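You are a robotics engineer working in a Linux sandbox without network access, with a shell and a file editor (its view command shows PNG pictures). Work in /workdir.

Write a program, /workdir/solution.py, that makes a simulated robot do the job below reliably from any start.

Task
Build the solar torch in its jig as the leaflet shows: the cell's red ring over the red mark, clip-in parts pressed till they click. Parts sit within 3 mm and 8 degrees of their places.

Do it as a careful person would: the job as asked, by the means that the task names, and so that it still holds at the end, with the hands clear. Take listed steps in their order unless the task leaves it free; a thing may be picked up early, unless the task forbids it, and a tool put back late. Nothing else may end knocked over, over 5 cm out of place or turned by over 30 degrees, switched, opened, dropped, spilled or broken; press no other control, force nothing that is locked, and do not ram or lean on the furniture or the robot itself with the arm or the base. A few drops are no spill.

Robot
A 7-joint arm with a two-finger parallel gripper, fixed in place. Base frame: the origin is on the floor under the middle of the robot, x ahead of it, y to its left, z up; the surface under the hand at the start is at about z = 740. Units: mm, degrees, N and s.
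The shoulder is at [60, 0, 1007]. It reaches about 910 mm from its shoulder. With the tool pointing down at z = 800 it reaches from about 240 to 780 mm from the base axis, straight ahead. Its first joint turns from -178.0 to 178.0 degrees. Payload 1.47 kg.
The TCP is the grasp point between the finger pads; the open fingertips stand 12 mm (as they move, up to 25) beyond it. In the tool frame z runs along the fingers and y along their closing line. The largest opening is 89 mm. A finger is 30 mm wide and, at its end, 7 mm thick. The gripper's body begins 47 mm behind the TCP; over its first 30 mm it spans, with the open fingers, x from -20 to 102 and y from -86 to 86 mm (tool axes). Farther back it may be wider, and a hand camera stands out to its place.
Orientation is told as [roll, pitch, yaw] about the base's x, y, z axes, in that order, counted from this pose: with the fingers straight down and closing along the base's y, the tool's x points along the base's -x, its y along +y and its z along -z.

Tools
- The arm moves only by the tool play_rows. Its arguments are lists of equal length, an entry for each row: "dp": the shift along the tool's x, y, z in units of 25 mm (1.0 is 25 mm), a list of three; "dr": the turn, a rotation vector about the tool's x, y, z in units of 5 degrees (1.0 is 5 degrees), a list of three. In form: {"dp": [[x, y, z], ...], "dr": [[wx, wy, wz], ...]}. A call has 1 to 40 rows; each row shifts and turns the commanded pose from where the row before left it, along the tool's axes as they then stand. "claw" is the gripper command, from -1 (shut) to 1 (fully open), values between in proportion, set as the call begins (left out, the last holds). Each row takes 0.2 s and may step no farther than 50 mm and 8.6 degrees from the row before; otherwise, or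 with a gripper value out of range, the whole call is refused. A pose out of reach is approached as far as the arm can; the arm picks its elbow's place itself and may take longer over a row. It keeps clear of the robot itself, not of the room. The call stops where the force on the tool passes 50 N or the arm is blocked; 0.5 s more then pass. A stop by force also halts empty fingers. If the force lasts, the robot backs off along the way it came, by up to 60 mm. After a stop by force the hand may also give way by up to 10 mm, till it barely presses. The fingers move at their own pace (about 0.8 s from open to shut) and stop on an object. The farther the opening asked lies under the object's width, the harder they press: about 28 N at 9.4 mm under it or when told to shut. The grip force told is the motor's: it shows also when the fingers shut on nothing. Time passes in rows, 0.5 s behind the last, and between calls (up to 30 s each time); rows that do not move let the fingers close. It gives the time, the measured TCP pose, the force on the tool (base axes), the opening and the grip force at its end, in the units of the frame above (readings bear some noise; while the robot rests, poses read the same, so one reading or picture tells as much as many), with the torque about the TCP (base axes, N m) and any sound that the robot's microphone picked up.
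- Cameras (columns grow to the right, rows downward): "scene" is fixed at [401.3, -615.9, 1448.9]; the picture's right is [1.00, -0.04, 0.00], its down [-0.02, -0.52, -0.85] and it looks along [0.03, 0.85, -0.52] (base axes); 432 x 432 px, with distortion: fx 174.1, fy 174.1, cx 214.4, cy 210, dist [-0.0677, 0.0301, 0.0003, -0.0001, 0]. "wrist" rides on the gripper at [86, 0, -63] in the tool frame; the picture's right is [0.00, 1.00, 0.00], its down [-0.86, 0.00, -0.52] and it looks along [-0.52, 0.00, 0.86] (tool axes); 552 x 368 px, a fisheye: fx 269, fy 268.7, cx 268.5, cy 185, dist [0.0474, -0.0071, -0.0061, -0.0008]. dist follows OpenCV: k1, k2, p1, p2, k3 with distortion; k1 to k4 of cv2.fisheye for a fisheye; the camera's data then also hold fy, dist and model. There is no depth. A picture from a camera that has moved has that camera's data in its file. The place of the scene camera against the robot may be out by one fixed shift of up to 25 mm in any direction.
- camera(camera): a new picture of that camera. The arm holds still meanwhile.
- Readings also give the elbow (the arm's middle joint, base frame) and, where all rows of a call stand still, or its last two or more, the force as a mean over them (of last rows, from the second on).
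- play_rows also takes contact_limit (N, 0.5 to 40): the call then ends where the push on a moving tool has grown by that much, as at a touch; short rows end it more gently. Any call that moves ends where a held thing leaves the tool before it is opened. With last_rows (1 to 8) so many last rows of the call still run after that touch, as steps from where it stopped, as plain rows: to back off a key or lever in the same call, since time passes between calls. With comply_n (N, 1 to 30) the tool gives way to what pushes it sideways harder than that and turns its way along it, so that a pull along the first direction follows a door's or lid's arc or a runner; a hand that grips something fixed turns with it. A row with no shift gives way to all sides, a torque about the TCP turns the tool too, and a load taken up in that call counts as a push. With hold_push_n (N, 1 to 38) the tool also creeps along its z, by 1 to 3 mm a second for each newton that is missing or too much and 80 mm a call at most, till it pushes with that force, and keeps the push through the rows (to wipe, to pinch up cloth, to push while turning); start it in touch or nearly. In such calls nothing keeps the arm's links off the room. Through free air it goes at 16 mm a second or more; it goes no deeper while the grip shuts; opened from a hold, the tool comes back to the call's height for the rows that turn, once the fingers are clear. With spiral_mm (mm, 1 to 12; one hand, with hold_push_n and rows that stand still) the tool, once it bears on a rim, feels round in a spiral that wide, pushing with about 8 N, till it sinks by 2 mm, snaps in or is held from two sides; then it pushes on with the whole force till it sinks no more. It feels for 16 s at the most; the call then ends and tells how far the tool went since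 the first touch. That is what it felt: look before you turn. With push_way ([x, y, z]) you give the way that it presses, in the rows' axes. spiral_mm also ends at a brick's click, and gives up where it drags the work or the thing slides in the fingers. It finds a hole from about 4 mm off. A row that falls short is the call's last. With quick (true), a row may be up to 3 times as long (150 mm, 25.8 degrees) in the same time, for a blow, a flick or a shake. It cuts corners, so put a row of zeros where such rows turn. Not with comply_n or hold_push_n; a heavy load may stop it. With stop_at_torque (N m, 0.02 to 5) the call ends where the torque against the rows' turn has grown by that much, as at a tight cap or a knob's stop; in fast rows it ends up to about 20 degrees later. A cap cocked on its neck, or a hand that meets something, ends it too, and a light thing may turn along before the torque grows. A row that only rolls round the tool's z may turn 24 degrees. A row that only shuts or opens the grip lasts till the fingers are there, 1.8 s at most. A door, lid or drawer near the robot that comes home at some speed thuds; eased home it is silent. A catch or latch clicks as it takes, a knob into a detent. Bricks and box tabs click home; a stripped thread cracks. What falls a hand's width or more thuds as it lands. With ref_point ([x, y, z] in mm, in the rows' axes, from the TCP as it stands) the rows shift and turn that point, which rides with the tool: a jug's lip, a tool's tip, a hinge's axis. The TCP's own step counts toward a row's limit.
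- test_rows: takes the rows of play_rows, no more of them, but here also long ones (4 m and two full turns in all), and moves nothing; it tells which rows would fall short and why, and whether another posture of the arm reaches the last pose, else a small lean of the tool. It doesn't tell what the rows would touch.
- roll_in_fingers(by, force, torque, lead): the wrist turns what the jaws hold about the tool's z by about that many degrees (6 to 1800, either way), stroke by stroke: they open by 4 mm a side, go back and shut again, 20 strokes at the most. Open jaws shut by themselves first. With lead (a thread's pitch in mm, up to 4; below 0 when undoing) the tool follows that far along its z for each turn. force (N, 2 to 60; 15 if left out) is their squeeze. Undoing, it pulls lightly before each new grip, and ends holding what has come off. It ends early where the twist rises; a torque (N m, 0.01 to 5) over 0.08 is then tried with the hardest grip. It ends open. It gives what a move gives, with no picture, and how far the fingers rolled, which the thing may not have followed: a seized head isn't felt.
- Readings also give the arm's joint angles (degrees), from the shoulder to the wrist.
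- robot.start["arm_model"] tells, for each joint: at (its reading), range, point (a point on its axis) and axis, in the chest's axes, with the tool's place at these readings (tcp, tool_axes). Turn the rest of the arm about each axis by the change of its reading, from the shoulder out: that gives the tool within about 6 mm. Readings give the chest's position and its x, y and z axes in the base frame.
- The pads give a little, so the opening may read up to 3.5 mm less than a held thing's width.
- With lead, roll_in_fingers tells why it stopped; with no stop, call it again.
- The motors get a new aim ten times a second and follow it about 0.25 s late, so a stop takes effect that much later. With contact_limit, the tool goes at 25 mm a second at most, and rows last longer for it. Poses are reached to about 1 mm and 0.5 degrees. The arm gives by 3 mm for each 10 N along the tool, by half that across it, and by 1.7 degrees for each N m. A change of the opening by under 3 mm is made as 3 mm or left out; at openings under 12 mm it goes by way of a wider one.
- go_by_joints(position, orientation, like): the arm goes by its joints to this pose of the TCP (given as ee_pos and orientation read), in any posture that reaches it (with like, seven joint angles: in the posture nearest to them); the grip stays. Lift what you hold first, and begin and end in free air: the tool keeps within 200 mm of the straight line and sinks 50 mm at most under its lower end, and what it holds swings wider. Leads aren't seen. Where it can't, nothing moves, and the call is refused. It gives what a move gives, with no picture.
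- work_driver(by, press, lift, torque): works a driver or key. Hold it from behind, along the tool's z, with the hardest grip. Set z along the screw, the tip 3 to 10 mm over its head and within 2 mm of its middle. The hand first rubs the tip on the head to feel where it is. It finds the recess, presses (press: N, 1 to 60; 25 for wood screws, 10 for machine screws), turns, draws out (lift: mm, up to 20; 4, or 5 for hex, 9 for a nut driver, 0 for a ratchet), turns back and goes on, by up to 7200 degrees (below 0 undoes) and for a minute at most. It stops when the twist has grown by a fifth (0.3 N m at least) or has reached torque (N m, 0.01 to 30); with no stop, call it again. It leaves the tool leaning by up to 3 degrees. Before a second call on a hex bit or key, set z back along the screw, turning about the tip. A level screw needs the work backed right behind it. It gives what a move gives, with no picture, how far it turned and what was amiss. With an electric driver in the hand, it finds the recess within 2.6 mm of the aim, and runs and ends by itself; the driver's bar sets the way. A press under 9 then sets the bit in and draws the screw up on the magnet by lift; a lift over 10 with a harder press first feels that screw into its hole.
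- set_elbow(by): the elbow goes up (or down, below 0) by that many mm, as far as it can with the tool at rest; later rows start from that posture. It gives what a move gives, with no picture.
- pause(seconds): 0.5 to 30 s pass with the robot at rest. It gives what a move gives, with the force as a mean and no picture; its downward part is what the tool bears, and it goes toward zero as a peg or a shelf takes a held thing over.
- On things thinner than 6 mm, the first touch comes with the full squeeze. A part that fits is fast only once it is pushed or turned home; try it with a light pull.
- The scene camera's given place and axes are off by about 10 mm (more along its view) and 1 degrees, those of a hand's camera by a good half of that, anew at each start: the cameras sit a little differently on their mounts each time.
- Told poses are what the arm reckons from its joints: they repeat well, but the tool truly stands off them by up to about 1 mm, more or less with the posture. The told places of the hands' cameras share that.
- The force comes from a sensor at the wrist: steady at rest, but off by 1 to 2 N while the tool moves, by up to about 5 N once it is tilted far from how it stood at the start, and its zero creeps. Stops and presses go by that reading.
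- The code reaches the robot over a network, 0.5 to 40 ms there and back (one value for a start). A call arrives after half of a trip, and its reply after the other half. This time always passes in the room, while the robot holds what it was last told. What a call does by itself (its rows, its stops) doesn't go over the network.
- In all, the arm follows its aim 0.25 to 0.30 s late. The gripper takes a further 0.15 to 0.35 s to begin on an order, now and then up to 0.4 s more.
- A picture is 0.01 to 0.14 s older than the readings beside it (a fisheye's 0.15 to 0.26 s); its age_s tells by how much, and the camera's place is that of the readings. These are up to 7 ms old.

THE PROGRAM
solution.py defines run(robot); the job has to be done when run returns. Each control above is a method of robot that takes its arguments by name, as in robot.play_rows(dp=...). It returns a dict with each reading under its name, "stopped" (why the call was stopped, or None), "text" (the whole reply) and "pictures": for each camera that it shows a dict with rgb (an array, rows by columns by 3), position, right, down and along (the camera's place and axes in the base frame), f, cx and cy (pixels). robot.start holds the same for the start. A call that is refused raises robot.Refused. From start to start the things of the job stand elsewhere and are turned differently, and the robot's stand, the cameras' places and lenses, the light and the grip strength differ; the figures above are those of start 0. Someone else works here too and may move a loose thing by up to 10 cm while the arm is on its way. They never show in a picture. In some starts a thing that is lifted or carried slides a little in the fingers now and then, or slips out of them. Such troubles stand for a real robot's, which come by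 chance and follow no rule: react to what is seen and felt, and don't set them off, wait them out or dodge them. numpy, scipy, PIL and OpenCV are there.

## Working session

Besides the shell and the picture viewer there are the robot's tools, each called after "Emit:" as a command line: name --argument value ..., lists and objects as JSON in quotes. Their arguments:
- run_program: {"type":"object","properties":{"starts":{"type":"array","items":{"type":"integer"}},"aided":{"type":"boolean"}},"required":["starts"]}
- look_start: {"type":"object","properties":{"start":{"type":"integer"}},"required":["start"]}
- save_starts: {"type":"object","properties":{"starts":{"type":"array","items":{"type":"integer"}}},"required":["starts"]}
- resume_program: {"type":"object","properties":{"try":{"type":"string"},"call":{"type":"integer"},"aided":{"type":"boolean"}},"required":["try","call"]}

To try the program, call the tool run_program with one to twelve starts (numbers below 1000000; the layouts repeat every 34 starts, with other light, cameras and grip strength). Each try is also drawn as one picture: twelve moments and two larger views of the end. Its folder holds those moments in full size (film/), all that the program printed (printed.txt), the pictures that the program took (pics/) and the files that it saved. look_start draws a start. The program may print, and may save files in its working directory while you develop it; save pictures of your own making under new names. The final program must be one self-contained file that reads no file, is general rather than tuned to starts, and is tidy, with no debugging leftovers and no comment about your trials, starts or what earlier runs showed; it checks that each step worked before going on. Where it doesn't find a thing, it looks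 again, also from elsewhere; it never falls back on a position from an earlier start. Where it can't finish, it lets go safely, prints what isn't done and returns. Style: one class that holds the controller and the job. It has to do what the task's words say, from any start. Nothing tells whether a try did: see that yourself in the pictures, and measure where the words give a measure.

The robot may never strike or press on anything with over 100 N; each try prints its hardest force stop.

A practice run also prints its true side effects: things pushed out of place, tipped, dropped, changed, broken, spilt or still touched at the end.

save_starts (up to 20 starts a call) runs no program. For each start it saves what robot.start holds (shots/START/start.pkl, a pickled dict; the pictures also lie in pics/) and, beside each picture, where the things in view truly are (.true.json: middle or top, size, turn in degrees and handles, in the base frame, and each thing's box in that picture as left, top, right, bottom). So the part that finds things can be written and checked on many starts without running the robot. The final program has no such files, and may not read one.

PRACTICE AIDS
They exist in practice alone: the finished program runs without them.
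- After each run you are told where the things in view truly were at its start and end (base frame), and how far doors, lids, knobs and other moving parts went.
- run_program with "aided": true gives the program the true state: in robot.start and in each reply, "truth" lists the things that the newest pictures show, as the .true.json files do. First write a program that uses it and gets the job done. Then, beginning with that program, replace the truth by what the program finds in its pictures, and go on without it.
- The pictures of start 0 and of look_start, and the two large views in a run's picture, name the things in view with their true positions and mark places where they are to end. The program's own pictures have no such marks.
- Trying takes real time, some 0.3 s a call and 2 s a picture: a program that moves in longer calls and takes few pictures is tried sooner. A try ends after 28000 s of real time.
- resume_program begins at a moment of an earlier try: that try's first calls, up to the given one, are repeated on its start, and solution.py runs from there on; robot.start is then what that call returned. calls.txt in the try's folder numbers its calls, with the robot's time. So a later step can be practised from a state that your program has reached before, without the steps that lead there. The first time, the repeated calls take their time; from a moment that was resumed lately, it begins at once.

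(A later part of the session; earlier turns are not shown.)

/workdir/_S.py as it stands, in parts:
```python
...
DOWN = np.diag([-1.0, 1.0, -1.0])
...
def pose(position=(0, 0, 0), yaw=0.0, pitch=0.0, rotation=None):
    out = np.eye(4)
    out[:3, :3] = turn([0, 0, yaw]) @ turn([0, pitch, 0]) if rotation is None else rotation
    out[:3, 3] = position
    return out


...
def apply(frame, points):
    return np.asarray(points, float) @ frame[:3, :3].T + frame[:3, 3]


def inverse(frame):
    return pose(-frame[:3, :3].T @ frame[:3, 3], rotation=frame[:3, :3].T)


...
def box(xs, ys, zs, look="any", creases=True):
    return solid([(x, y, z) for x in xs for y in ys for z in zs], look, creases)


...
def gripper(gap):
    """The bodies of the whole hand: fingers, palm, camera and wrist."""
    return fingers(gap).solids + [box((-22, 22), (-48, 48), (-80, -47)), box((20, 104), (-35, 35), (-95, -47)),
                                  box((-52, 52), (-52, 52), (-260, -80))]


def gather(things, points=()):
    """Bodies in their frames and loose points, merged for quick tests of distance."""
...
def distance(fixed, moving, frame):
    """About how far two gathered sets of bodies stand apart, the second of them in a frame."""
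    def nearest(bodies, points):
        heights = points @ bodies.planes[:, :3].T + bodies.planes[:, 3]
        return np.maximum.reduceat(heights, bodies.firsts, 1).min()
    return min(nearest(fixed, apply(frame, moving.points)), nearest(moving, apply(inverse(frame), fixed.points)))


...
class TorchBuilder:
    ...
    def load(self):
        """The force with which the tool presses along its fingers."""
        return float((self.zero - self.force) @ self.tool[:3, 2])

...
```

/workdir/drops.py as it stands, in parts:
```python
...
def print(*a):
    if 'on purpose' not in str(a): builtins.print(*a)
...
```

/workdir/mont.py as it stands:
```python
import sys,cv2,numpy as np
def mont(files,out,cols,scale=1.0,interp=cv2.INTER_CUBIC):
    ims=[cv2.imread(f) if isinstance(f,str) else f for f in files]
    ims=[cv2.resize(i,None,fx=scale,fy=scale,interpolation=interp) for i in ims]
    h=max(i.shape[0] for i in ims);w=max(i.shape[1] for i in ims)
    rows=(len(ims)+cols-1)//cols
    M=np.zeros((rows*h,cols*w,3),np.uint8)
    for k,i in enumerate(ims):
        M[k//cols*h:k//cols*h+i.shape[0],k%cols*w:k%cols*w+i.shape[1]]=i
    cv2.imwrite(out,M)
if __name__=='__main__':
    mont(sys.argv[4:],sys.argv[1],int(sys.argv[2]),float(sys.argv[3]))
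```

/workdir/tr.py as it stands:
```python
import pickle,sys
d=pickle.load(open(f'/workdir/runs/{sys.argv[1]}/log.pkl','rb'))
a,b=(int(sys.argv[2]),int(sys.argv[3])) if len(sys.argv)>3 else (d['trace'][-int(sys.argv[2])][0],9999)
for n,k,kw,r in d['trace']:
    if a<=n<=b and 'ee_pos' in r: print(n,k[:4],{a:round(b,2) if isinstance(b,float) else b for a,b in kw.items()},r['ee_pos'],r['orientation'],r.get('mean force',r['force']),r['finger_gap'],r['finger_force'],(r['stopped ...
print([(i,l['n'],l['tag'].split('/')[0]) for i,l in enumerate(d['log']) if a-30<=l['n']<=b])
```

Emit:
run_program --starts '[162,163,164,165,166,167,168,169,145,158]' --aided true

```text
start 162: the program ran to its end; ended at 746 s after 382 calls; force stops 0; side effects: none; picture: runs/054_start162/film.png
truly, at the start (base frame, mm): green torch shell middle [322.0, -548.0, 751.0], turned -101.0 degrees; switch board middle [69.0, -695.0, 769.0], turned -180.0 degrees; reflector cup middle [72.0, -463.0, 759.0], turned 86.0 degrees; torch lens middle [-40.0, -688.0, 766.0], turned -180.0 degrees; torch cell middle [139.0, -650.0, 758.0], turned 0.0 degrees; yellow torch shell middle [-69.0, -415.0, 753.0], turned 57.0 degrees; narrow solar panel middle [139.0, -696.0, 764.0], turned -180.0 degrees; push button middle [12.0, -642.0, 759.0], turned 104.0 degrees; mirror disc middle [436.0, -472.0, 748.0], turned -180.0 degrees; thumb bolt middle [451.0, -673.0, 814.0], turned -180.0 degrees; light bar middle [454.0, -567.0, 769.0], turned -180.0 degrees; lantern globe middle [518.0, -472.0, 777.0], turned 180.0 degrees; thumb bolt middle [503.0, -673.0, 814.0], turned -180.0 degrees; light bar middle [496.0, -567.0, 769.0], turned -180.0 degrees
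truly, at the end (base frame, mm): green torch shell middle [128.0, -507.0, 768.0], turned 180.0 degrees; yellow torch shell middle [128.0, -507.0, 793.0], turned 180.0 degrees; narrow solar panel middle [165.0, -507.0, 799.0], turned -180.0 degrees; push button middle [114.0, -507.0, 802.0], turned 14.0 degrees; torch parts holder middle [64.0, -675.0, 759.0], turned -180.0 degrees; torch leaflet middle [128.0, -841.0, 873.0], turned 180.0 degrees; blue terminal block middle [-179.0, -502.0, 755.0], turned 180.0 degrees; relay middle [-180.0, -557.0, 761.0], turned 180.0 degrees; mirror disc middle [436.0, -472.0, 748.0], turned -180.0 degrees; capacitor middle [-180.0, -612.0, 765.0], turned -180.0 degrees; light bar middle [454.0, -567.0, 769.0], turned -180.0 degrees; thumb bolt middle [451.0, -673.0, 814.0], turned -180.0 degrees; light bar middle [496.0, -567.0, 769.0], turned -180.0 degrees; component holder middle [-230.0, -557.0, 746.0], turned -180.0 degrees; capacitor middle [-230.0, -612.0, 765.0], turned 0.0 degrees; lantern globe middle [518.0, -472.0, 777.0], turned 180.0 degrees
The torch is built.

start 163: the program ran to its end; ended at 696 s after 345 calls; force stops 0; side effects: none; picture: runs/054_start163/film.png
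truly, at the start (base frame, mm): green torch shell middle [607.0, 303.0, 751.0], turned -9.0 degrees; switch board middle [692.0, 123.0, 769.0], turned -86.0 degrees; reflector cup middle [629.0, 7.0, 762.0], turned -179.0 degrees; torch lens middle [692.0, 13.0, 766.0], turned -86.0 degrees; torch cell middle [643.0, 190.0, 758.0], turned 94.0 degrees; yellow torch shell middle [625.0, -101.0, 753.0], turned 0.0 degrees; narrow solar panel middle [689.0, 193.0, 764.0], turned -86.0 degrees; mirror disc middle [522.0, 436.0, 748.0], turned -90.0 degrees; torch parts holder middle [672.0, 116.0, 759.0], turned -86.0 degrees; light bar middle [617.0, 455.0, 769.0], turned -90.0 degrees; lantern globe middle [522.0, 518.0, 777.0], turned -90.0 degrees; thumb bolt middle [723.0, 452.0, 814.0], turned -90.0 degrees
truly, at the end (base frame, mm): green torch shell middle [557.0, 128.0, 768.0], turned -90.0 degrees; torch lens middle [557.0, 53.0, 780.0], turned 90.0 degrees; yellow torch shell middle [557.0, 128.0, 793.0], turned -90.0 degrees; narrow solar panel middle [557.0, 165.0, 799.0], turned -89.0 degrees; push button middle [557.0, 114.0, 802.0], turned -137.0 degrees; torch parts holder middle [672.0, 116.0, 759.0], turned -86.0 degrees; torch leaflet middle [891.0, 128.0, 873.0], turned -90.0 degrees; blue terminal block middle [552.0, -179.0, 755.0], turned -90.0 degrees; relay middle [607.0, -179.0, 761.0], turned -90.0 degrees; mirror disc middle [522.0, 436.0, 748.0], turned -90.0 degrees; capacitor middle [662.0, -179.0, 765.0], turned -90.0 degrees; light bar middle [617.0, 455.0, 769.0], turned -90.0 degrees; thumb bolt middle [723.0, 452.0, 814.0], turned -90.0 degrees; yellow fuse middle [552.0, -229.0, 755.0], turned -90.0 degrees; grey terminal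 block middle [607.0, -229.0, 755.0], turned -90.0 degrees; light bar middle [617.0, 497.0, 769.0], turned -90.0 degrees
The torch is built.

start 164: the program ran to its end; ended at 923 s after 508 calls; force stops 0; side effects: none; picture: runs/054_start164/film.png
truly, at the start (base frame, mm): green torch shell middle [208.0, -466.0, 751.0], turned -107.0 degrees; switch board middle [34.0, -683.0, 769.0], turned 177.0 degrees; reflector cup middle [273.0, -608.0, 753.0], turned -93.0 degrees; torch lens middle [-74.0, -668.0, 766.0], turned 177.0 degrees; torch cell middle [107.0, -642.0, 758.0], turned -3.0 degrees; yellow torch shell middle [-130.0, -437.0, 753.0], turned -132.0 degrees; narrow solar panel middle [104.0, -689.0, 764.0], turned 177.0 degrees; lantern globe middle [418.0, -472.0, 777.0], turned 180.0 degrees; lamp core middle [493.0, -472.0, 759.0], turned -172.0 degrees; mirror disc middle [336.0, -472.0, 748.0], turned -180.0 degrees; light bar middle [438.0, -567.0, 769.0], turned -180.0 degrees; light bar middle [480.0, -567.0, 769.0], turned -180.0 degrees; light bar middle [396.0, -567.0, 769.0], turned -180.0 degrees; light bar middle [354.0, -567.0, 769.0], turned -180.0 degrees; light bar holder middle [417.0, -567.0, 749.0], turned -180.0 degrees; lantern foot middle [618.0, -537.0, 750.0], turned -180.0 degrees
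truly, at the end (base frame, mm): yellow torch shell middle [27.0, -508.0, 793.0], turned -180.0 degrees; narrow solar panel middle [64.0, -508.0, 799.0], turned -180.0 degrees; push button middle [13.0, -508.0, 802.0], turned -139.0 degrees; torch parts holder middle [30.0, -663.0, 759.0], turned 177.0 degrees; torch leaflet middle [27.0, -841.0, 873.0], turned 180.0 degrees; blue terminal block middle [-279.0, -502.0, 755.0], turned 180.0 degrees; relay middle [-280.0, -557.0, 761.0], turned 180.0 degrees; mirror disc middle [336.0, -472.0, 748.0], turned -180.0 degrees; capacitor middle [-280.0, -612.0, 765.0], turned -180.0 degrees; light bar middle [354.0, -567.0, 769.0], turned -180.0 degrees; thumb bolt middle [353.0, -673.0, 814.0], turned -180.0 degrees; yellow fuse middle [-329.0, -502.0, 755.0], turned 180.0 degrees; grey terminal block middle [-329.0, -557.0, 755.0], turned 180.0 degrees; light bar middle [396.0, -567.0, 769.0], turned -180.0 degrees; component holder middle [-330.0, -557.0, 746.0], turned -180.0 degrees; capacitor middle [-330.0, -612.0, 765.0], turned 0.0 degrees
Trying again: stopped in row 6: the held thing left the tool; the commanded pose is now the measured one.
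Trying again: the fingers did not get hold of the reflector.
The torch is built.

start 165: the program ran to its end; ended at 655 s after 332 calls; force stops 0; side effects: none; picture: runs/054_start165/film.png
truly, at the start (base frame, mm): green torch shell middle [526.0, 195.0, 751.0], turned -11.0 degrees; switch board middle [767.0, 33.0, 769.0], turned -90.0 degrees; reflector cup middle [688.0, -8.0, 753.0], turned -116.0 degrees; torch lens middle [759.0, -76.0, 766.0], turned -90.0 degrees; torch cell middle [723.0, 103.0, 758.0], turned 90.0 degrees; yellow torch shell middle [688.0, -155.0, 753.0], turned -10.0 degrees; narrow solar panel middle [769.0, 103.0, 764.0], turned -90.0 degrees; mirror disc middle [572.0, 336.0, 748.0], turned -90.0 degrees; lantern globe middle [572.0, 418.0, 777.0], turned -90.0 degrees; light bar middle [667.0, 355.0, 769.0], turned -90.0 degrees; thumb bolt middle [773.0, 352.0, 814.0], turned -90.0 degrees; light bar middle [667.0, 397.0, 769.0], turned -90.0 degrees; thumb bolt middle [773.0, 404.0, 814.0], turned -90.0 degrees; light bar middle [667.0, 439.0, 769.0], turned -90.0 degrees; lamp core middle [572.0, 493.0, 759.0], turned -82.0 degrees; light bar holder middle [667.0, 418.0, 749.0], turned -90.0 degrees
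truly, at the end (base frame, mm): green torch shell middle [607.0, 28.0, 768.0], turned -90.0 degrees; torch lens middle [607.0, -47.0, 780.0], turned 90.0 degrees; yellow torch shell middle [607.0, 28.0, 793.0], turned -90.0 degrees; narrow solar panel middle [608.0, 65.0, 799.0], turned -90.0 degrees; push button middle [607.0, 13.0, 802.0], turned 40.0 degrees; torch parts holder middle [747.0, 28.0, 759.0], turned -90.0 degrees; torch leaflet middle [907.0, -97.0, 873.0], turned -90.0 degrees; blue terminal block middle [602.0, -279.0, 755.0], turned -90.0 degrees; relay middle [657.0, -279.0, 761.0], turned -90.0 degrees; mirror disc middle [572.0, 336.0, 748.0], turned -90.0 degrees; capacitor middle [712.0, -279.0, 765.0], turned -90.0 degrees; light bar middle [667.0, 355.0, 769.0], turned -90.0 degrees; thumb bolt middle [773.0, 352.0, 814.0], turned -90.0 degrees; grey terminal block middle [657.0, -329.0, 755.0], turned -90.0 degrees; light bar middle [667.0, 397.0, 769.0], turned -90.0 degrees; component holder middle [657.0, -329.0, 746.0], turned -90.0 degrees
The torch is built.

start 166: the program ran to its end; ended at 684 s after 334 calls; force stops 0; side effects: none; picture: runs/054_start166/film.png
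truly, at the start (base frame, mm): green torch shell middle [592.0, 262.0, 751.0], turned -2.0 degrees; switch board middle [717.0, 83.0, 769.0], turned -90.0 degrees; reflector cup middle [552.0, 100.0, 761.0], turned -87.0 degrees; torch lens middle [709.0, -26.0, 766.0], turned -90.0 degrees; torch cell middle [673.0, 153.0, 758.0], turned 90.0 degrees; yellow torch shell middle [540.0, -103.0, 753.0], turned 8.0 degrees; narrow solar panel middle [719.0, 153.0, 764.0], turned -90.0 degrees; blue terminal block middle [552.0, -229.0, 755.0], turned -90.0 degrees; yellow fuse middle [552.0, -279.0, 755.0], turned -90.0 degrees; relay middle [607.0, -229.0, 761.0], turned -90.0 degrees; green terminal block middle [552.0, -329.0, 755.0], turned 90.0 degrees; grey terminal block middle [607.0, -279.0, 755.0], turned -90.0 degrees; component holder middle [607.0, -279.0, 746.0], turned -90.0 degrees; capacitor middle [662.0, -229.0, 765.0], turned -90.0 degrees; relay middle [607.0, -329.0, 761.0], turned 90.0 degrees
truly, at the end (base frame, mm): green torch shell middle [557.0, 78.0, 768.0], turned -90.0 degrees; yellow torch shell middle [557.0, 78.0, 793.0], turned -89.0 degrees; narrow solar panel middle [556.0, 115.0, 799.0], turned -90.0 degrees; push button middle [557.0, 64.0, 802.0], turned -114.0 degrees; torch parts holder middle [697.0, 78.0, 759.0], turned -90.0 degrees; torch leaflet middle [882.0, -10.0, 873.0], turned -92.0 degrees; blue terminal block middle [552.0, -229.0, 755.0], turned -90.0 degrees; relay middle [607.0, -229.0, 761.0], turned -90.0 degrees; mirror disc middle [522.0, 386.0, 748.0], turned -90.0 degrees; capacitor middle [662.0, -229.0, 765.0], turned -90.0 degrees; light bar middle [617.0, 405.0, 769.0], turned -90.0 degrees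; thumb bolt middle [723.0, 402.0, 814.0], turned -90.0 degrees; light bar middle [617.0, 447.0, 769.0], turned -90.0 degrees; component holder middle [607.0, -279.0, 746.0], turned -90.0 degrees; capacitor middle [662.0, -279.0, 765.0], turned 90.0 degrees; lantern globe middle [522.0, 468.0, 777.0], turned -90.0 degrees
The torch is built.

start 167: the program ran to its end; ended at 760 s after 363 calls; force stops 0; side effects: none; picture: runs/054_start167/film.png
truly, at the start (base frame, mm): green torch shell middle [557.0, 210.0, 751.0], turned 8.0 degrees; switch board middle [784.0, -14.0, 769.0], turned -83.0 degrees; reflector cup middle [683.0, 25.0, 753.0], turned -65.0 degrees; torch lens middle [790.0, -123.0, 766.0], turned -83.0 degrees; torch cell middle [732.0, 50.0, 758.0], turned 97.0 degrees; yellow torch shell middle [525.0, -172.0, 753.0], turned 10.0 degrees; narrow solar panel middle [778.0, 55.0, 764.0], turned -83.0 degrees; lantern globe middle [572.0, 418.0, 777.0], turned -90.0 degrees; mirror disc middle [572.0, 336.0, 748.0], turned -90.0 degrees; lamp core middle [572.0, 493.0, 759.0], turned -82.0 degrees; light bar middle [667.0, 396.0, 769.0], turned -90.0 degrees; light bar middle [667.0, 354.0, 769.0], turned -90.0 degrees; light bar middle [667.0, 438.0, 769.0], turned -90.0 degrees; light bar middle [667.0, 480.0, 769.0], turned -90.0 degrees; light bar holder middle [667.0, 417.0, 749.0], turned -90.0 degrees
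truly, at the end (base frame, mm): green torch shell middle [607.0, 28.0, 768.0], turned -90.0 degrees; yellow torch shell middle [607.0, 28.0, 793.0], turned -89.0 degrees; narrow solar panel middle [607.0, 65.0, 799.0], turned -89.0 degrees; push button middle [607.0, 14.0, 802.0], turned 81.0 degrees; torch parts holder middle [765.0, -22.0, 759.0], turned -83.0 degrees; torch leaflet middle [941.0, 28.0, 873.0], turned -90.0 degrees; mirror disc middle [572.0, 336.0, 748.0], turned -90.0 degrees; light bar middle [667.0, 354.0, 769.0], turned -90.0 degrees; thumb bolt middle [773.0, 351.0, 814.0], turned -90.0 degrees; light bar middle [667.0, 396.0, 769.0], turned -90.0 degrees; component holder middle [657.0, -330.0, 746.0], turned -90.0 degrees; lantern globe middle [572.0, 418.0, 777.0], turned -90.0 degrees; thumb bolt middle [773.0, 403.0, 814.0], turned -90.0 degrees; light bar holder middle [667.0, 417.0, 749.0], turned -90.0 degrees; light bar middle [667.0, 438.0, 769.0], turned -90.0 degrees
Trying again: stopped in row 11: the held thing left the tool; the commanded pose is now the measured one.
The torch is built.

start 168: the program ran to its end; ended at 737 s after 366 calls; force stops 0; side effects: none; picture: runs/054_start168/film.png
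truly, at the start (base frame, mm): green torch shell middle [611.0, 314.0, 751.0], turned 8.0 degrees; switch board middle [717.0, 133.0, 769.0], turned -90.0 degrees; reflector cup middle [616.0, 47.0, 753.0], turned -92.0 degrees; torch lens middle [709.0, 24.0, 766.0], turned -90.0 degrees; torch cell middle [673.0, 203.0, 758.0], turned 90.0 degrees; yellow torch shell middle [531.0, -63.0, 753.0], turned 179.0 degrees; narrow solar panel middle [719.0, 203.0, 764.0], turned -90.0 degrees; mirror disc middle [522.0, 436.0, 748.0], turned -90.0 degrees
truly, at the end (base frame, mm): green torch shell middle [558.0, 127.0, 768.0], turned -90.0 degrees; yellow torch shell middle [558.0, 127.0, 793.0], turned -90.0 degrees; narrow solar panel middle [558.0, 164.0, 799.0], turned -90.0 degrees; push button middle [557.0, 113.0, 802.0], turned -175.0 degrees; torch parts holder middle [697.0, 128.0, 759.0], turned -90.0 degrees; torch leaflet middle [895.0, 135.0, 873.0], turned -91.0 degrees; mirror disc middle [522.0, 436.0, 748.0], turned -90.0 degrees; light bar middle [617.0, 455.0, 769.0], turned -90.0 degrees; thumb bolt middle [723.0, 452.0, 814.0], turned -90.0 degrees; component holder middle [607.0, -229.0, 746.0], turned -90.0 degrees; light bar middle [617.0, 497.0, 769.0], turned -90.0 degrees; lantern globe middle [522.0, 518.0, 777.0], turned -90.0 degrees; thumb bolt middle [723.0, 504.0, 814.0], turned -90.0 degrees; light bar holder middle [617.0, 518.0, 749.0], turned -90.0 degrees; light bar middle [617.0, 539.0, 769.0], turned -90.0 degrees
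Trying again: the fingers did not get hold of the push button.
The torch is built.

start 169: the program ran to its end; ended at 726 s after 370 calls; force stops 0; side effects: none; picture: runs/054_start169/film.png
truly, at the start (base frame, mm): green torch shell middle [520.0, 256.0, 751.0], turned -19.0 degrees; switch board middle [717.0, 83.0, 769.0], turned -90.0 degrees; reflector cup middle [758.0, -71.0, 753.0], turned -109.0 degrees; torch lens middle [709.0, -26.0, 766.0], turned -90.0 degrees; torch cell middle [673.0, 153.0, 758.0], turned 90.0 degrees; yellow torch shell middle [432.0, -125.0, 753.0], turned -117.0 degrees; narrow solar panel middle [719.0, 153.0, 764.0], turned -90.0 degrees; push button middle [547.0, 91.0, 753.0], turned -96.0 degrees; torch parts holder middle [697.0, 78.0, 759.0], turned -90.0 degrees; mirror disc middle [522.0, 386.0, 748.0], turned -90.0 degrees; light bar middle [617.0, 405.0, 769.0], turned -90.0 degrees; lantern globe middle [522.0, 468.0, 777.0], turned -90.0 degrees; thumb bolt middle [723.0, 402.0, 814.0], turned -90.0 degrees; light bar middle [617.0, 447.0, 769.0], turned -90.0 degrees
truly, at the end (base frame, mm): green torch shell middle [557.0, 78.0, 768.0], turned -90.0 degrees; yellow torch shell middle [557.0, 78.0, 793.0], turned -90.0 degrees; narrow solar panel middle [557.0, 115.0, 799.0], turned -90.0 degrees; push button middle [557.0, 63.0, 802.0], turned 160.0 degrees; torch parts holder middle [697.0, 78.0, 759.0], turned -90.0 degrees; torch leaflet middle [889.0, 108.0, 873.0], turned -90.0 degrees; relay middle [607.0, -229.0, 761.0], turned -90.0 degrees; mirror disc middle [522.0, 386.0, 748.0], turned -90.0 degrees; light bar middle [617.0, 405.0, 769.0], turned -90.0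 degrees; thumb bolt middle [723.0, 402.0, 814.0], turned -90.0 degrees; light bar middle [617.0, 447.0, 769.0], turned -90.0 degrees; component holder middle [607.0, -279.0, 746.0], turned -90.0 degrees; capacitor middle [662.0, -279.0, 765.0], turned 90.0 degrees; lantern globe middle [522.0, 468.0, 777.0], turned -90.0 degrees; thumb bolt middle [723.0, 454.0, 814.0], turned -90.0 degrees; light bar holder middle [617.0, 468.0, 749.0], turned -90.0 degrees
Trying again: the yellow shell is no longer where it was.
The torch is built.

start 145: the program ran to its end; ended at 802 s after 411 calls; force stops 0; side effects: none; picture: runs/054_start145/film.png
truly, at the start (base frame, mm): green torch shell middle [628.0, 264.0, 751.0], turned 5.0 degrees; switch board middle [689.0, 81.0, 769.0], turned -84.0 degrees; reflector cup middle [604.0, 28.0, 760.0], turned -180.0 degrees; torch lens middle [692.0, -28.0, 766.0], turned -84.0 degrees; torch cell middle [638.0, 146.0, 758.0], turned 96.0 degrees; yellow torch shell middle [544.0, -119.0, 753.0], turned -17.0 degrees; narrow solar panel middle [684.0, 151.0, 764.0], turned -84.0 degrees; push button middle [678.0, 325.0, 745.0], turned -50.0 degrees; blue terminal block middle [552.0, -229.0, 755.0], turned -90.0 degrees; yellow fuse middle [552.0, -279.0, 755.0], turned -90.0 degrees; relay middle [607.0, -229.0, 761.0], turned -90.0 degrees; green terminal block middle [552.0, -329.0, 755.0], turned 90.0 degrees; grey terminal block middle [607.0, -279.0, 755.0], turned -90.0 degrees; relay middle [607.0, -329.0, 761.0], turned 90.0 degrees; component holder middle [607.0, -279.0, 746.0], turned -90.0 degrees; capacitor middle [662.0, -229.0, 765.0], turned -90.0 degrees
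truly, at the end (base frame, mm): green torch shell middle [558.0, 77.0, 768.0], turned -90.0 degrees; yellow torch shell middle [558.0, 77.0, 793.0], turned -90.0 degrees; narrow solar panel middle [557.0, 114.0, 799.0], turned -89.0 degrees; push button middle [558.0, 63.0, 802.0], turned 161.0 degrees; torch parts holder middle [670.0, 74.0, 759.0], turned -84.0 degrees; torch leaflet middle [866.0, 69.0, 873.0], turned -93.0 degrees; mirror disc middle [522.0, 386.0, 748.0], turned -90.0 degrees; light bar middle [617.0, 405.0, 769.0], turned -90.0 degrees; thumb bolt middle [723.0, 402.0, 814.0], turned -90.0 degrees; light bar middle [617.0, 447.0, 769.0], turned -90.0 degrees; component holder middle [607.0, -279.0, 746.0], turned -90.0 degrees; lantern globe middle [522.0, 468.0, 777.0], turned -90.0 degrees; thumb bolt middle [723.0, 454.0, 814.0], turned -90.0 degrees; light bar holder middle [617.0, 468.0, 749.0], turned -90.0 degrees; light bar middle [617.0, 489.0, 769.0], turned -90.0 degrees
Trying again: the push button is no longer where it was.
The torch is built.

start 158: the program ran to its end; ended at 750 s after 382 calls; force stops 0; side effects: none; picture: runs/054_start158/film.png
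truly, at the start (base frame, mm): green torch shell middle [607.0, 341.0, 751.0], turned 14.0 degrees; switch board middle [756.0, 133.0, 769.0], turned -88.0 degrees; reflector cup middle [671.0, 84.0, 757.0], turned 154.0 degrees; torch lens middle [751.0, 24.0, 766.0], turned -88.0 degrees; torch cell middle [710.0, 202.0, 758.0], turned 92.0 degrees; yellow torch shell middle [584.0, -44.0, 753.0], turned 1.0 degrees; narrow solar panel middle [756.0, 203.0, 764.0], turned -88.0 degrees
truly, at the end (base frame, mm): green torch shell middle [607.0, 127.0, 768.0], turned -90.0 degrees; yellow torch shell middle [607.0, 127.0, 793.0], turned -90.0 degrees; narrow solar panel middle [607.0, 164.0, 799.0], turned -90.0 degrees; push button middle [607.0, 113.0, 802.0], turned -161.0 degrees; torch parts holder middle [736.0, 128.0, 759.0], turned -88.0 degrees; blue terminal block middle [602.0, -179.0, 755.0], turned -90.0 degrees; relay middle [657.0, -179.0, 761.0], turned -90.0 degrees; torch leaflet middle [943.0, 64.0, 873.0], turned -90.0 degrees; mirror disc middle [572.0, 436.0, 748.0], turned -90.0 degrees; light bar middle [667.0, 455.0, 769.0], turned -90.0 degrees; thumb bolt middle [773.0, 452.0, 814.0], turned -90.0 degrees; grey terminal block middle [657.0, -229.0, 755.0], turned -90.0 degrees; component holder middle [657.0, -229.0, 746.0], turned -90.0 degrees; light bar middle [667.0, 497.0, 769.0], turned -90.0 degrees; lantern globe middle [572.0, 518.0, 777.0], turned -90.0 degrees; thumb bolt middle [773.0, 504.0, 814.0], turned -90.0 degrees
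Trying again: stopped in row 24: the held thing left the tool; the commanded pose is now the measured one.
Trying again: stopped in row 8: the held thing left the tool; the commanded pose is now the measured one.
The torch is built.
```

View /workdir/runs/054_start164/film.png

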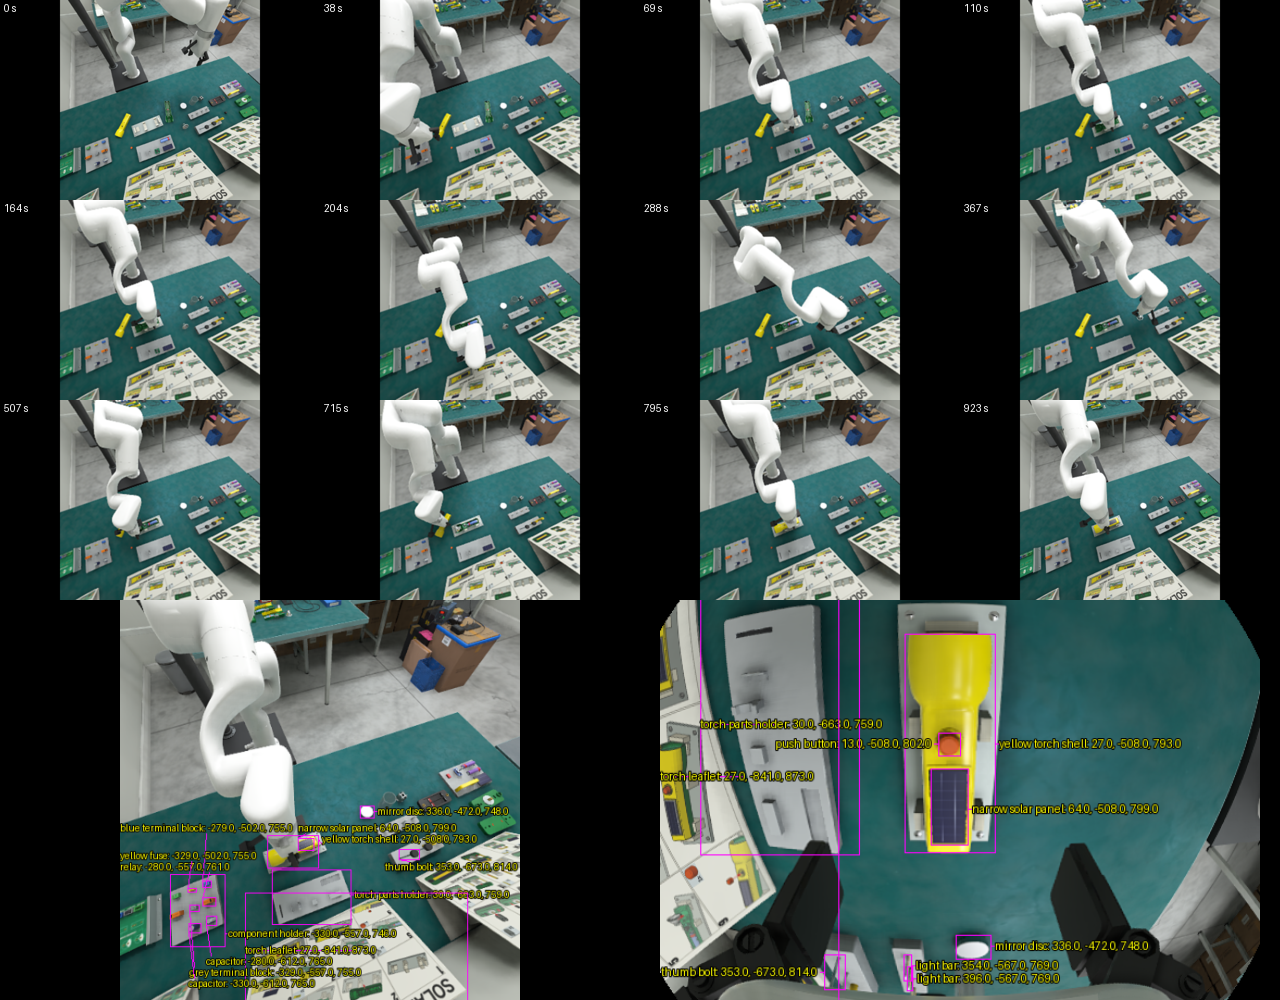

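```bash
cd /workdir; cat st2.py; cat notes.py; python3 notes.py 054_start164 '!!|grip|looked' | cut -c1-170; python3 notes.py 054_start168 'button' | cut -c1-170; ls runs/054_start164
```

```text
import pickle,glob,sys,re
import numpy as np
rows=[]
for p in sys.argv[1].split(','):
  for r in sorted(glob.glob(f'/workdir/runs/{p}*/log.pkl')):
    d=pickle.load(open(r,'rb')); N=d['notes']
    for k,n in enumerate(N):
        if re.match(r'\d+ top cell',n):
            lo=[x for x in N[:k] if ' lowered ' in x][-1]; to=[x for x in N[:k] if ' torch (' in x][-1]; t2=[x for x in N[k:] if ' torch (' in x][:1]
            print(r.split('/')[3][:3]+r.split('/')[3][9:],' '.join(lo.split()[2:7]),lo.split()[-2],'top',*n.split()[3:],'torch',to.split()[2],[x.split()[2] for x in t2])
import pickle,sys,glob,re
for r in sorted(glob.glob(f'/workdir/runs/{sys.argv[1]}*/log.pkl')):
    d=pickle.load(open(r,'rb')); print('==',r.split('/')[3])
    N=[n for n in d['notes'] if len(sys.argv)<3 or re.search(sys.argv[2],n)]
    print('\n'.join(N[-int(sys.argv[3]):] if len(sys.argv)>3 else N))
== 054_start164
33 looked green shell 0.92 (-181.0 -43.3 22.5 y72.6 p-4.2 r0.0)
33 grip green shell 2.5 0.2 True 39.6 51.6 (-24.0 0.0 9.1 y-0.0 p0.0 r-180.0) 4
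57 looked cell 0.97 (-79.2 135.3 18.0 y176.9 p-0.0 r0.0)
57 grip cell 2.0 0.2 True 18 30 (0.0 0.0 23.1 y-0.0 p-0.0 r180.0) 0
94 looked switch board 1.0 (-6.9 175.9 22.0 y-3.2 p-0.0 r0.0)
94 grip switch board 2.5 0.2 True 12 24 (0.0 0.0 30.9 y-0.0 p-0.0 r180.0) 0
123 looked reflector 0.83 (-244.9 110.5 19.7 y86.7 p-32.2 r0.0)
124 grip reflector 2.5 1.1 True 45.6 57.6 (-0.0 0.0 19.9 y-0.0 p-0.0 r-180.0) 32
139 !! Miss stopped in row 6: the held thing left the tool; the commanded pose is now the measured one
146 looked reflector 0.8 (-245.4 33.1 1.3 y56.1 p89.4 r0.0)
152 looked reflector 0.94 (-245.3 32.9 1.6 y74.9 p89.5 r0.0)
158 looked reflector 0.92 (-245.2 32.9 1.7 y69.5 p89.5 r0.0)
209 grip reflector 2.5 39.1 False 16 28 (-40.7 -0.0 15.5 y0.0 p-75.0 r180.0) 15
215 !! Miss the fingers did not get hold of the reflector
225 looked reflector 0.9 (-245.3 32.9 1.3 y81.2 p89.1 r0.0)
231 looked reflector 0.93 (-245.2 33.0 1.7 y98.3 p89.4 r0.0)
282 grip reflector 2.5 39.1 False 16 28 (-40.7 0.0 15.5 y0.0 p-75.0 r180.0) 14
306 looked reflector 0.86 (-12.8 -110.0 19.7 y3.1 p-32.2 r0.0)
307 grip reflector 2.5 1.3 True 45.6 57.6 (-0.0 0.0 19.9 y-0.0 p-0.0 r180.0) 32
340 looked lens 0.61 (100.5 162.6 26.0 y-3.2 p-0.0 r0.0)
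340 grip lens 2.5 0.2 True 46 58 (12.4 0.0 19.8 y180.0 p-0.0 r180.0) 0
380 looked yellow shell 0.47 (158.3 -70.2 0.0 y48.2 p-0.0 r0.0)
392 looked yellow shell 0.93 (157.9 -69.9 -0.1 y48.2 p-0.6 r0.6)
392 grip yellow shell 2.5 0.0 True 39.6 51.6 (-10.0 0.0 27.1 y-0.0 p-0.0 r180.0) 0
429 looked solar panel 0.95 (-76.7 181.8 22.0 y-3.2 p-0.0 r0.0)
429 grip solar panel 2.5 0.2 True 26 38 (0.0 0.0 24.7 y-0.0 p-0.0 r180.0) 0
471 looked push button 1.0 (144.4 96.6 -0.0 y0.0 p-0.0 r0.0)
471 grip push button 2.5 0.0 True 13 25 (0.0 0.0 28.6 y-0.0 p-0.0 r180.0) 0
== 054_start168
297 looked push button 0.96 (182.7 119.5 0.4 y-0.0 p-0.0 r0.0)
297 grip push button 2.5 0.0 True 13 25 (0.0 0.0 28.6 y-0.0 p-0.0 r180.0) 0
308 !! Miss the fingers did not get hold of the push button
316 looked push button 0.96 (190.5 68.2 -0.7 y90.2 p-1.4 r9.5)
322 looked push button 0.95 (190.7 68.1 -1.2 y90.2 p-1.0 r11.1)
328 looked push button 0.96 (191.1 67.4 -0.9 y90.3 p6.3 r6.9)
328 grip push button 2.5 0.0 True 13 25 (0.0 0.0 28.6 y-0.0 p-0.0 r180.0) 0
344 held push button -0.2 0.0 0.75
361 top push button 1.1 -0.1 1
365 seated push button (0.7 -0.3 -0.2 y-0.0 p0.0 r0.0) 0.86
calls.txt
film
film.png
log.pkl
pics
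printed.txt
solution.py
```

```bash
cd /workdir && cat > verify.py <<'EOF'
import pickle,glob,sys
import numpy as np
names=['torch cell','switch board','reflector cup','torch lens','yellow torch shell','narrow solar panel','push button']
for p in sys.argv[1].split(','):
  for r in sorted(glob.glob(f'/workdir/runs/{p}*/log.pkl')):
    d=pickle.load(open(r,'rb')); T={}
    for e in d['log']:
        for t in e['truth'] or []: T[t['name']]=t
    g=T['green torch shell']
    if '-k' in sys.argv: print(g); break
    m=np.array(g['middle']); a=np.radians(g['turn']); R=np.array([[np.cos(a),np.sin(a),0],[-np.sin(a),np.cos(a),0],[0,0,1]])
    print(r.split('/')[3][:3]+r.split('/')[3][9:],*['%s(%.0f %.0f %.0f|%.0f)'%(n.split()[-1][:4],*(R@(np.array(T[n]['middle'])-m)),(T[n]['turn']-g['turn']+180)%360-180) for n in names if n in T])
    del d
EOF
python3 verify.py 054 -k | head -3; python3 verify.py 054; python3 tr.py 054_start164 209 216
```

```text
{'name': 'green torch shell', 'centre': [558.0, 77.0, 768.0], 'size': [166.0, 54.0, 30.0], 'yaw': -90.0, 'tilt': 0, 'foot_top_z': [753.0, 783.0]}
210 play {'claw': -0.37} [267.0, -543.1, 860.2] [0.2, -0.1, -155.2] [0.03, 0.44, 0.44] 28.5 0.1  
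211 play {} [288.2, -572.2, 859.7] [0.3, -14.9, 114.6] [-0.16, 0.37, 0.43] 28.5 0.0  
212 play {} [284.5, -566.7, 829.8] [0.5, -13.0, 113.9] [-1.28, 1.72, 6.16] 28.5 0.1  
214 play {'contact_limit': 3.0} [285.1, -566.3, 829.0] [0.4, -12.6, 114.0] [0.0, 0.6, 0.5] 28.5 0.0 stopped in row 2: the force on the tool changed by as much as was aske 
215 play {} [284.6, -566.7, 829.4] [0.4, -12.8, 113.9] [-0.16, 0.36, 0.33] 28.5 0.1  
216 play {} [286.7, -573.2, 859.9] [0.4, -12.8, 113.9] [0.02, 0.41, 0.4] 28.5 0.0  
[(37, 213, 'pick')]Traceback (most recent call last):
  File "/workdir/verify.py", line 11, in <module>
    m=np.array(g['middle']); a=np.radians(g['turn']); R=np.array([[np.cos(a),np.sin(a),0],[-np.sin(a),np.cos(a),0],[0,0,1]])
               ~^^^^^^^^^^
KeyError: 'middle'
```

```bash
cd /workdir && sed -i "s/\['middle'\]/['centre']/g; s/\['turn'\]/['yaw']/g" verify.py && python3 verify.py 054 && python3 - <<'EOF'
import pickle,numpy as np
d=pickle.load(open('/workdir/runs/054_start164/log.pkl','rb')); T={}
for e in d['log']:
    for t in e['truth'] or []: T[(t['name'],round(t['centre'][0]/15),round(t['centre'][1]/15))]=t
j=d['state']['jig']; J=np.linalg.inv(j)
for k,t in T.items():
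    if t['foot_top_z'][1]>785 and 'torch' not in t['name'] and 'solar' not in t['name']: print(t['name'],(J@[*t['centre'],1])[:3].round(),t['size'],t['foot_top_z'])
EOF
cat tr.py; cat dev.py
```

```text
054145 cell(-40 0 6|0) boar(14 -0 18|0) cup(57 -0 12|0) lens(76 -0 12|179) shel(0 0 25|0) pane(-37 -1 31|1) butt(14 -0 34|-109)
054158 cell(-40 0 6|0) boar(15 -0 18|0) cup(58 -0 12|0) lens(75 -0 12|-180) shel(0 0 25|0) pane(-37 0 31|0) butt(14 -0 34|-71)
054162 cell(-40 -0 6|0) boar(14 0 18|0) cup(57 0 12|0) lens(75 -1 12|-180) shel(0 0 25|0) pane(-37 -0 31|0) butt(14 0 34|-166)
054163 cell(-40 0 6|0) boar(14 1 18|0) cup(57 -0 12|0) lens(75 -0 12|-180) shel(0 0 25|0) pane(-37 0 31|1) butt(14 -0 34|-47)
054164 cell(-40 -0 6|0) boar(14 0 18|0) cup(57 0 12|0) lens(76 0 12|-180) shel(0 0 25|0) pane(-37 -0 31|0) butt(14 0 34|41)
054165 cell(-40 1 6|0) boar(16 1 18|0) cup(58 -0 12|0) lens(77 1 12|-180) shel(0 0 25|0) pane(-37 1 31|0) butt(15 -0 34|130)
054166 cell(-40 -1 6|1) boar(14 -0 18|0) cup(57 -0 12|0) lens(75 -0 12|-180) shel(0 0 25|1) pane(-37 -1 31|0) butt(14 -0 34|-24)
054167 cell(-40 0 6|0) boar(14 1 18|0) cup(57 -0 12|0) lens(76 1 12|-180) shel(0 0 25|1) pane(-37 0 31|1) butt(14 -0 34|171)
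054168 cell(-40 0 6|0) boar(14 -0 18|0) cup(57 -1 12|0) lens(76 -1 12|-1) shel(0 0 25|0) pane(-37 0 31|0) butt(14 -1 34|-85)
054169 cell(-40 0 6|-1) boar(14 -0 18|0) cup(58 -1 12|0) lens(76 -1 12|-180) shel(0 0 25|0) pane(-37 0 31|0) butt(15 -0 34|-110)
thumb bolt [-325.  166.   74.] [22.0, 22.0, 140.0] [743.0, 884.0]
light bar [-327.   59.   29.] [12.0, 3.0, 52.0] [743.0, 795.0]
thumb bolt [-377.  165.   74.] [22.0, 22.0, 140.0] [744.0, 884.0]
light bar [-369.   59.   29.] [12.0, 3.0, 52.0] [743.0, 795.0]
lantern globe [-390.  -36.   37.] [49.0, 49.0, 74.0] [740.0, 814.0]
light bar [-411.   59.   29.] [12.0, 3.0, 52.0] [743.0, 795.0]
lantern pillar [-428.  164.   54.] [14.0, 14.0, 88.0] [750.0, 838.0]
switch board [14.  1. 46.] [31.0, 27.0, 14.0] [779.0, 793.0]
lantern pillar [-475.  164.   54.] [14.0, 14.0, 88.0] [750.0, 838.0]
thumb bolt [-326.  165.   74.] [22.0, 22.0, 140.0] [744.0, 884.0]
reflector cup [57.  1. 40.] [27.0, 46.0, 46.0] [754.0, 805.0]
push button [14.  1. 62.] [13.0, 13.0, 10.0] [797.0, 807.0]
import pickle,sys
d=pickle.load(open(f'/workdir/runs/{sys.argv[1]}/log.pkl','rb'))
a,b=(int(sys.argv[2]),int(sys.argv[3])) if len(sys.argv)>3 else (d['trace'][-int(sys.argv[2])][0],9999)
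for n,k,kw,r in d['trace']:
    if a<=n<=b and 'ee_pos' in r: print(n,k[:4],{a:round(b,2) if isinstance(b,float) else b for a,b in kw.items()},r['ee_pos'],r['orientation'],r.get('mean force',r['force']),r['finger_gap'],r['finger_force'],(r['stopped'] or '')[:70],r.get('heard') or '')
print([(i,l['n'],l['tag'].split('/')[0]) for i,l in enumerate(d['log']) if a-30<=l['n']<=b])
import glob,pickle,sys,types,os
import numpy as np, cv2
from mont import mont
np.set_printoptions(suppress=True,linewidth=200,precision=2)
src=''.join(open(f).read() for f in sorted(glob.glob('/workdir/src/*.py')))
open('/workdir/_S.py','w').write(src)
from _S import *
import _S
class FakeRobot:
    def __init__(s,start=0): s.start=pickle.load(open(f'/workdir/shots/{start}/start.pkl','rb'))
def builder(start=0): return TorchBuilder(FakeRobot(start))
def oldviews(b,run,idx,bias=(0,0,0)):
    out=[]
    for i in idx:
        d=pickle.load(open(f'{run}/p{i:03d}.pkl','rb')); p=d['pictures']['wrist']
        R=np.array([p['right'],p['down'],p['along']]).T@CAMERA[:3,:3].T
        out.append(b.wrist_view(p,p['position']-R@CAMERA[:3,3]-bias,d['last']['finger_gap']))
    return out
def overlay(view,items,S=3,reach=2,crop=True,gamma=1,pad=14,size=None,others=()):
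    im=cv2.resize((255*(view.rgb/255)**gamma).astype(np.uint8),None,fx=S,fy=S,interpolation=cv2.INTER_CUBIC)[...,::-1].copy()
    U=[]
    for fig,fr in items:
        t=trace_edges(fig,fr,view,reach,[(view.hand,view.tool),*others])
        if not len(t): continue
        at=pixels(view,apply(fr,t[:,:3])); U.append(at)
        ok=(np.abs(((at-t[:,3:5])*t[:,5:7]).sum(1))<.9)&(t[:,7]>.3)
        for u,o in zip(at,ok):
            cv2.circle(im,tuple(((u+.5)*S*8-4).astype(int)),8,(255,0,255) if o else (0,0,255),-1,cv2.LINE_AA,3)
    if crop and U:
        U=np.vstack(U);a=np.maximum(U.min(0)-pad,0).astype(int)*S;c=(U.max(0)+pad).astype(int)*S
        im=im[a[1]:c[1],a[0]:c[0]]
    if size:
        k=min(size[0]/im.shape[1],size[1]/im.shape[0]); im=cv2.resize(im,None,fx=k,fy=k,interpolation=cv2.INTER_AREA if k<1 else cv2.INTER_CUBIC)
    return im
def show(f): return f'{f[:3,3].round(2)} yaw {heading(f):.2f} pitch {-np.degrees(np.arcsin(f[2,0])):.2f} roll {np.degrees(np.arctan2(f[2,1],f[2,2])):.2f}'
def mshow(m):
    d=inverse(CAMERA)@m; return f'{d[:3,3].round(2)} {turn_vector(d[:3,:3]).round(2)}'
def loadlog(run):
    d=pickle.load(open(run+'/log.pkl','rb')); b=builder(0)
    for k,v in d['state'].items(): setattr(b,k,v)
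    vs=[]
    for l in d['log']:
        v=b.wrist_view(l['pic'],l['pos'],l['gap']); v.tag=l['tag']; v.truth={t['name']:t for t in l['truth'] or []}; v.t=l['t']; vs.append(v)
    return b,vs
def raw(v,gamma=1): return (255*(v.rgb/255)**gamma).astype(np.uint8)[...,::-1].copy()
def grid(ims,cols,name):
    h=max(i.shape[0] for i in ims); w=max(i.shape[1] for i in ims); rows=(len(ims)+cols-1)//cols
    out=np.zeros((rows*h,cols*w,3),np.uint8)
    for k,i in enumerate(ims):
        out[k//cols*h:k//cols*h+i.shape[0],k%cols*w:k%cols*w+i.shape[1]]=i
    cv2.imwrite('/workdir/v/'+name+'.png',out); return out.shape
def truth_things(b,vs):
    T=b.truth; ov=vs[9:12]
    sc,f=b.match(ov,'grey',rectangle(120,45),b.jig@shift(y=150),14,(260,160),range(-15,16,3))
    H=b.fit(ov,[b.target(HOLDER,f,(8,8,0,0,0,4))],(8,5,3,2)).frame
    g,y=T['green torch shell'],T['yellow torch shell']
    return [(JIG,b.jig),(HOLDER,H),(CELL,H@shift(-75,-24,18)),(BOARD,H@shift(-5,20,22)),(PANEL,H@shift(-75,22,22)),(LENS,H@shift(104,14,26)),
      (GREEN,pose((*g['centre'][:2],b.table+22.5),g['yaw'],-4.2)),(YELLOW,pose((*y['centre'][:2],b.table),y['yaw']))]
```

```bash
cd /workdir && cat lk.py; python3 lk.py 054_start164 | sed -n 1,60p | cut -c1-100
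```

```text
import sys
from dev import *
b,vs=loadlog('runs/'+sys.argv[1]); idx=eval(sys.argv[2]) if len(sys.argv)>2 else range(len(vs))
S=float(sys.argv[3]) if len(sys.argv)>3 else 1.5
x0,x1,y0,y1=eval(sys.argv[4]) if len(sys.argv)>4 else (170,370,0,368)
ims=[cv2.resize(raw(vs[i],.8)[y0:y1,x0:x1],None,fx=S,fy=S,interpolation=cv2.INTER_CUBIC) for i in idx]
print(len(vs),grid(ims,int(sys.argv[5]) if len(sys.argv)>5 else len(ims),'a'))
74 (552, 22200, 3)
```

```bash
cd /workdir && head -c 700 runs/054_start164/calls.txt; echo; cat > near.py <<'EOF'
import sys
from dev import *
for p in sys.argv[1].split(','):
  for r in sorted(glob.glob(f'/workdir/runs/{p}*/log.pkl')):
    d=pickle.load(open(r,'rb')); T={}
    for e in d['log']:
        for t in e['truth'] or []: T[(t['name'],round(t['centre'][0]/25),round(t['centre'][1]/25))]=t
    J=inverse(d['state']['jig']); B=[]
    for t in T.values():
        x,y,_=apply(J,t['centre'])
        if any(w in t['name'] for w in ('torch','narrow solar','push button','reflector cup','switch board')) or abs(x)>480 or 'leaflet' in t['name']: continue
        sx,sy,_=np.array(t['size'])/2
        B.append((t['name'],gather([([box((-sx,sx),(-sy,sy),t['foot_top_z'])],pose((*t['centre'][:2],0),t['yaw']))]),t['centre']))
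    worst=(99,)
    for n,k,kw,q in d['trace']:
        if 'ee_pos' not in q: continue
        tool=pose(q['ee_pos'],rotation=Rotation.from_euler('xyz',q['orientation'],degrees=True).as_matrix()@DOWN)
        near=[b for b in B if np.linalg.norm(np.array(b[2][:2])-tool[:2,3])<200]
        if not near or tool[2,3]>960: continue
        H=gather([(gripper(round(q['finger_gap'])),pose())])
        for name,g,c in near:
            worst=min(worst,(round(distance(g,H,tool),1),name,n,apply(J,tool[:3,3]).round()),key=lambda w:w[0])
    if worst[0]<25: print(r.split('/')[3],*worst)
    del d
EOF
python3 near.py 049,050,051,052,054
```

```text
1 3.7 s go_by_joints
2 5.5 s play_rows
3 5.5 s camera
4 11.2 s play_rows
5 11.2 s camera
6 14.4 s play_rows
7 14.4 s camera
8 16.4 s play_rows
9 16.5 s camera
10 20.1 s play_rows
11 20.1 s camera
12 22.1 s play_rows
13 22.1 s camera
14 26.3 s play_rows
15 26.3 s camera
16 28.3 s play_rows
17 28.3 s camera
18 31.5 s play_rows
19 31.5 s camera
20 37.6 s play_rows
21 37.6 s camera
22 40.2 s play_rows
23 40.2 s camera
24 42.8 s play_rows
25 42.8 s camera
26 52.8 s play_rows
27 57.8 s play_rows
28 63.1 s play_rows
29 64.3 s play_rows
30 67.2 s play_rows
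31 69.0 s play_rows
32 72.6 s play_rows
33 72.6 s camera
34 74.1 s play_rows
35 75.8 s play_rows
36 77.8 s play_rows
37 77.8 s camera
38 81.5 s p
049_start52 11.6 thumb bolt 451 [-223.  122.   34.]
049_start59 10.3 mirror disc 68 [-233.  -14.   35.]
049_start77 -6.9 thumb bolt 328 [-248.  122.   34.]
050_start111 -6.6 thumb bolt 331 [-248.  120.   29.]
051_start137 20.8 relay 276 [208.  32.  27.]
051_start139 18.0 capacitor 394 [210. 108.  27.]
051_start140 23.4 relay 243 [200.  58.  27.]
051_start141 10.6 light bar 173 [-252.   64.   41.]
051_start144 17.7 capacitor 236 [212. 125.  27.]
051_start146 6.5 thumb bolt 156 [-262.   90.   33.]
051_start147 22.8 capacitor 255 [211. 141.  33.]
051_start148 20.7 mirror disc 67 [-216.  -30.   31.]
052_start149 18.7 mirror disc 228 [-243.   28.   37.]
052_start150 16.8 capacitor 262 [214.  95.  27.]
052_start153 10.3 component holder 133 [236. 103.  37.]
052_start154 11.1 thumb bolt 335 [-224.  122.   34.]
052_start155 16.1 component holder 160 [228.   3.  38.]
052_start159 22.4 capacitor 245 [205. 135.  27.]
052_start160 14.9 mirror disc 92 [-228.  -51.   36.]
052_start161 10.9 mirror disc 67 [-232.  -13.   35.]
054_start145 -5.6 thumb bolt 364 [-246.  121.   74.]
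054_start163 11.9 component holder 240 [229.  59.  27.]
054_start164 -8.3 thumb bolt 212 [-257.   59.   90.]
054_start165 21.6 thumb bolt 302 [-224.  124.   34.]
```

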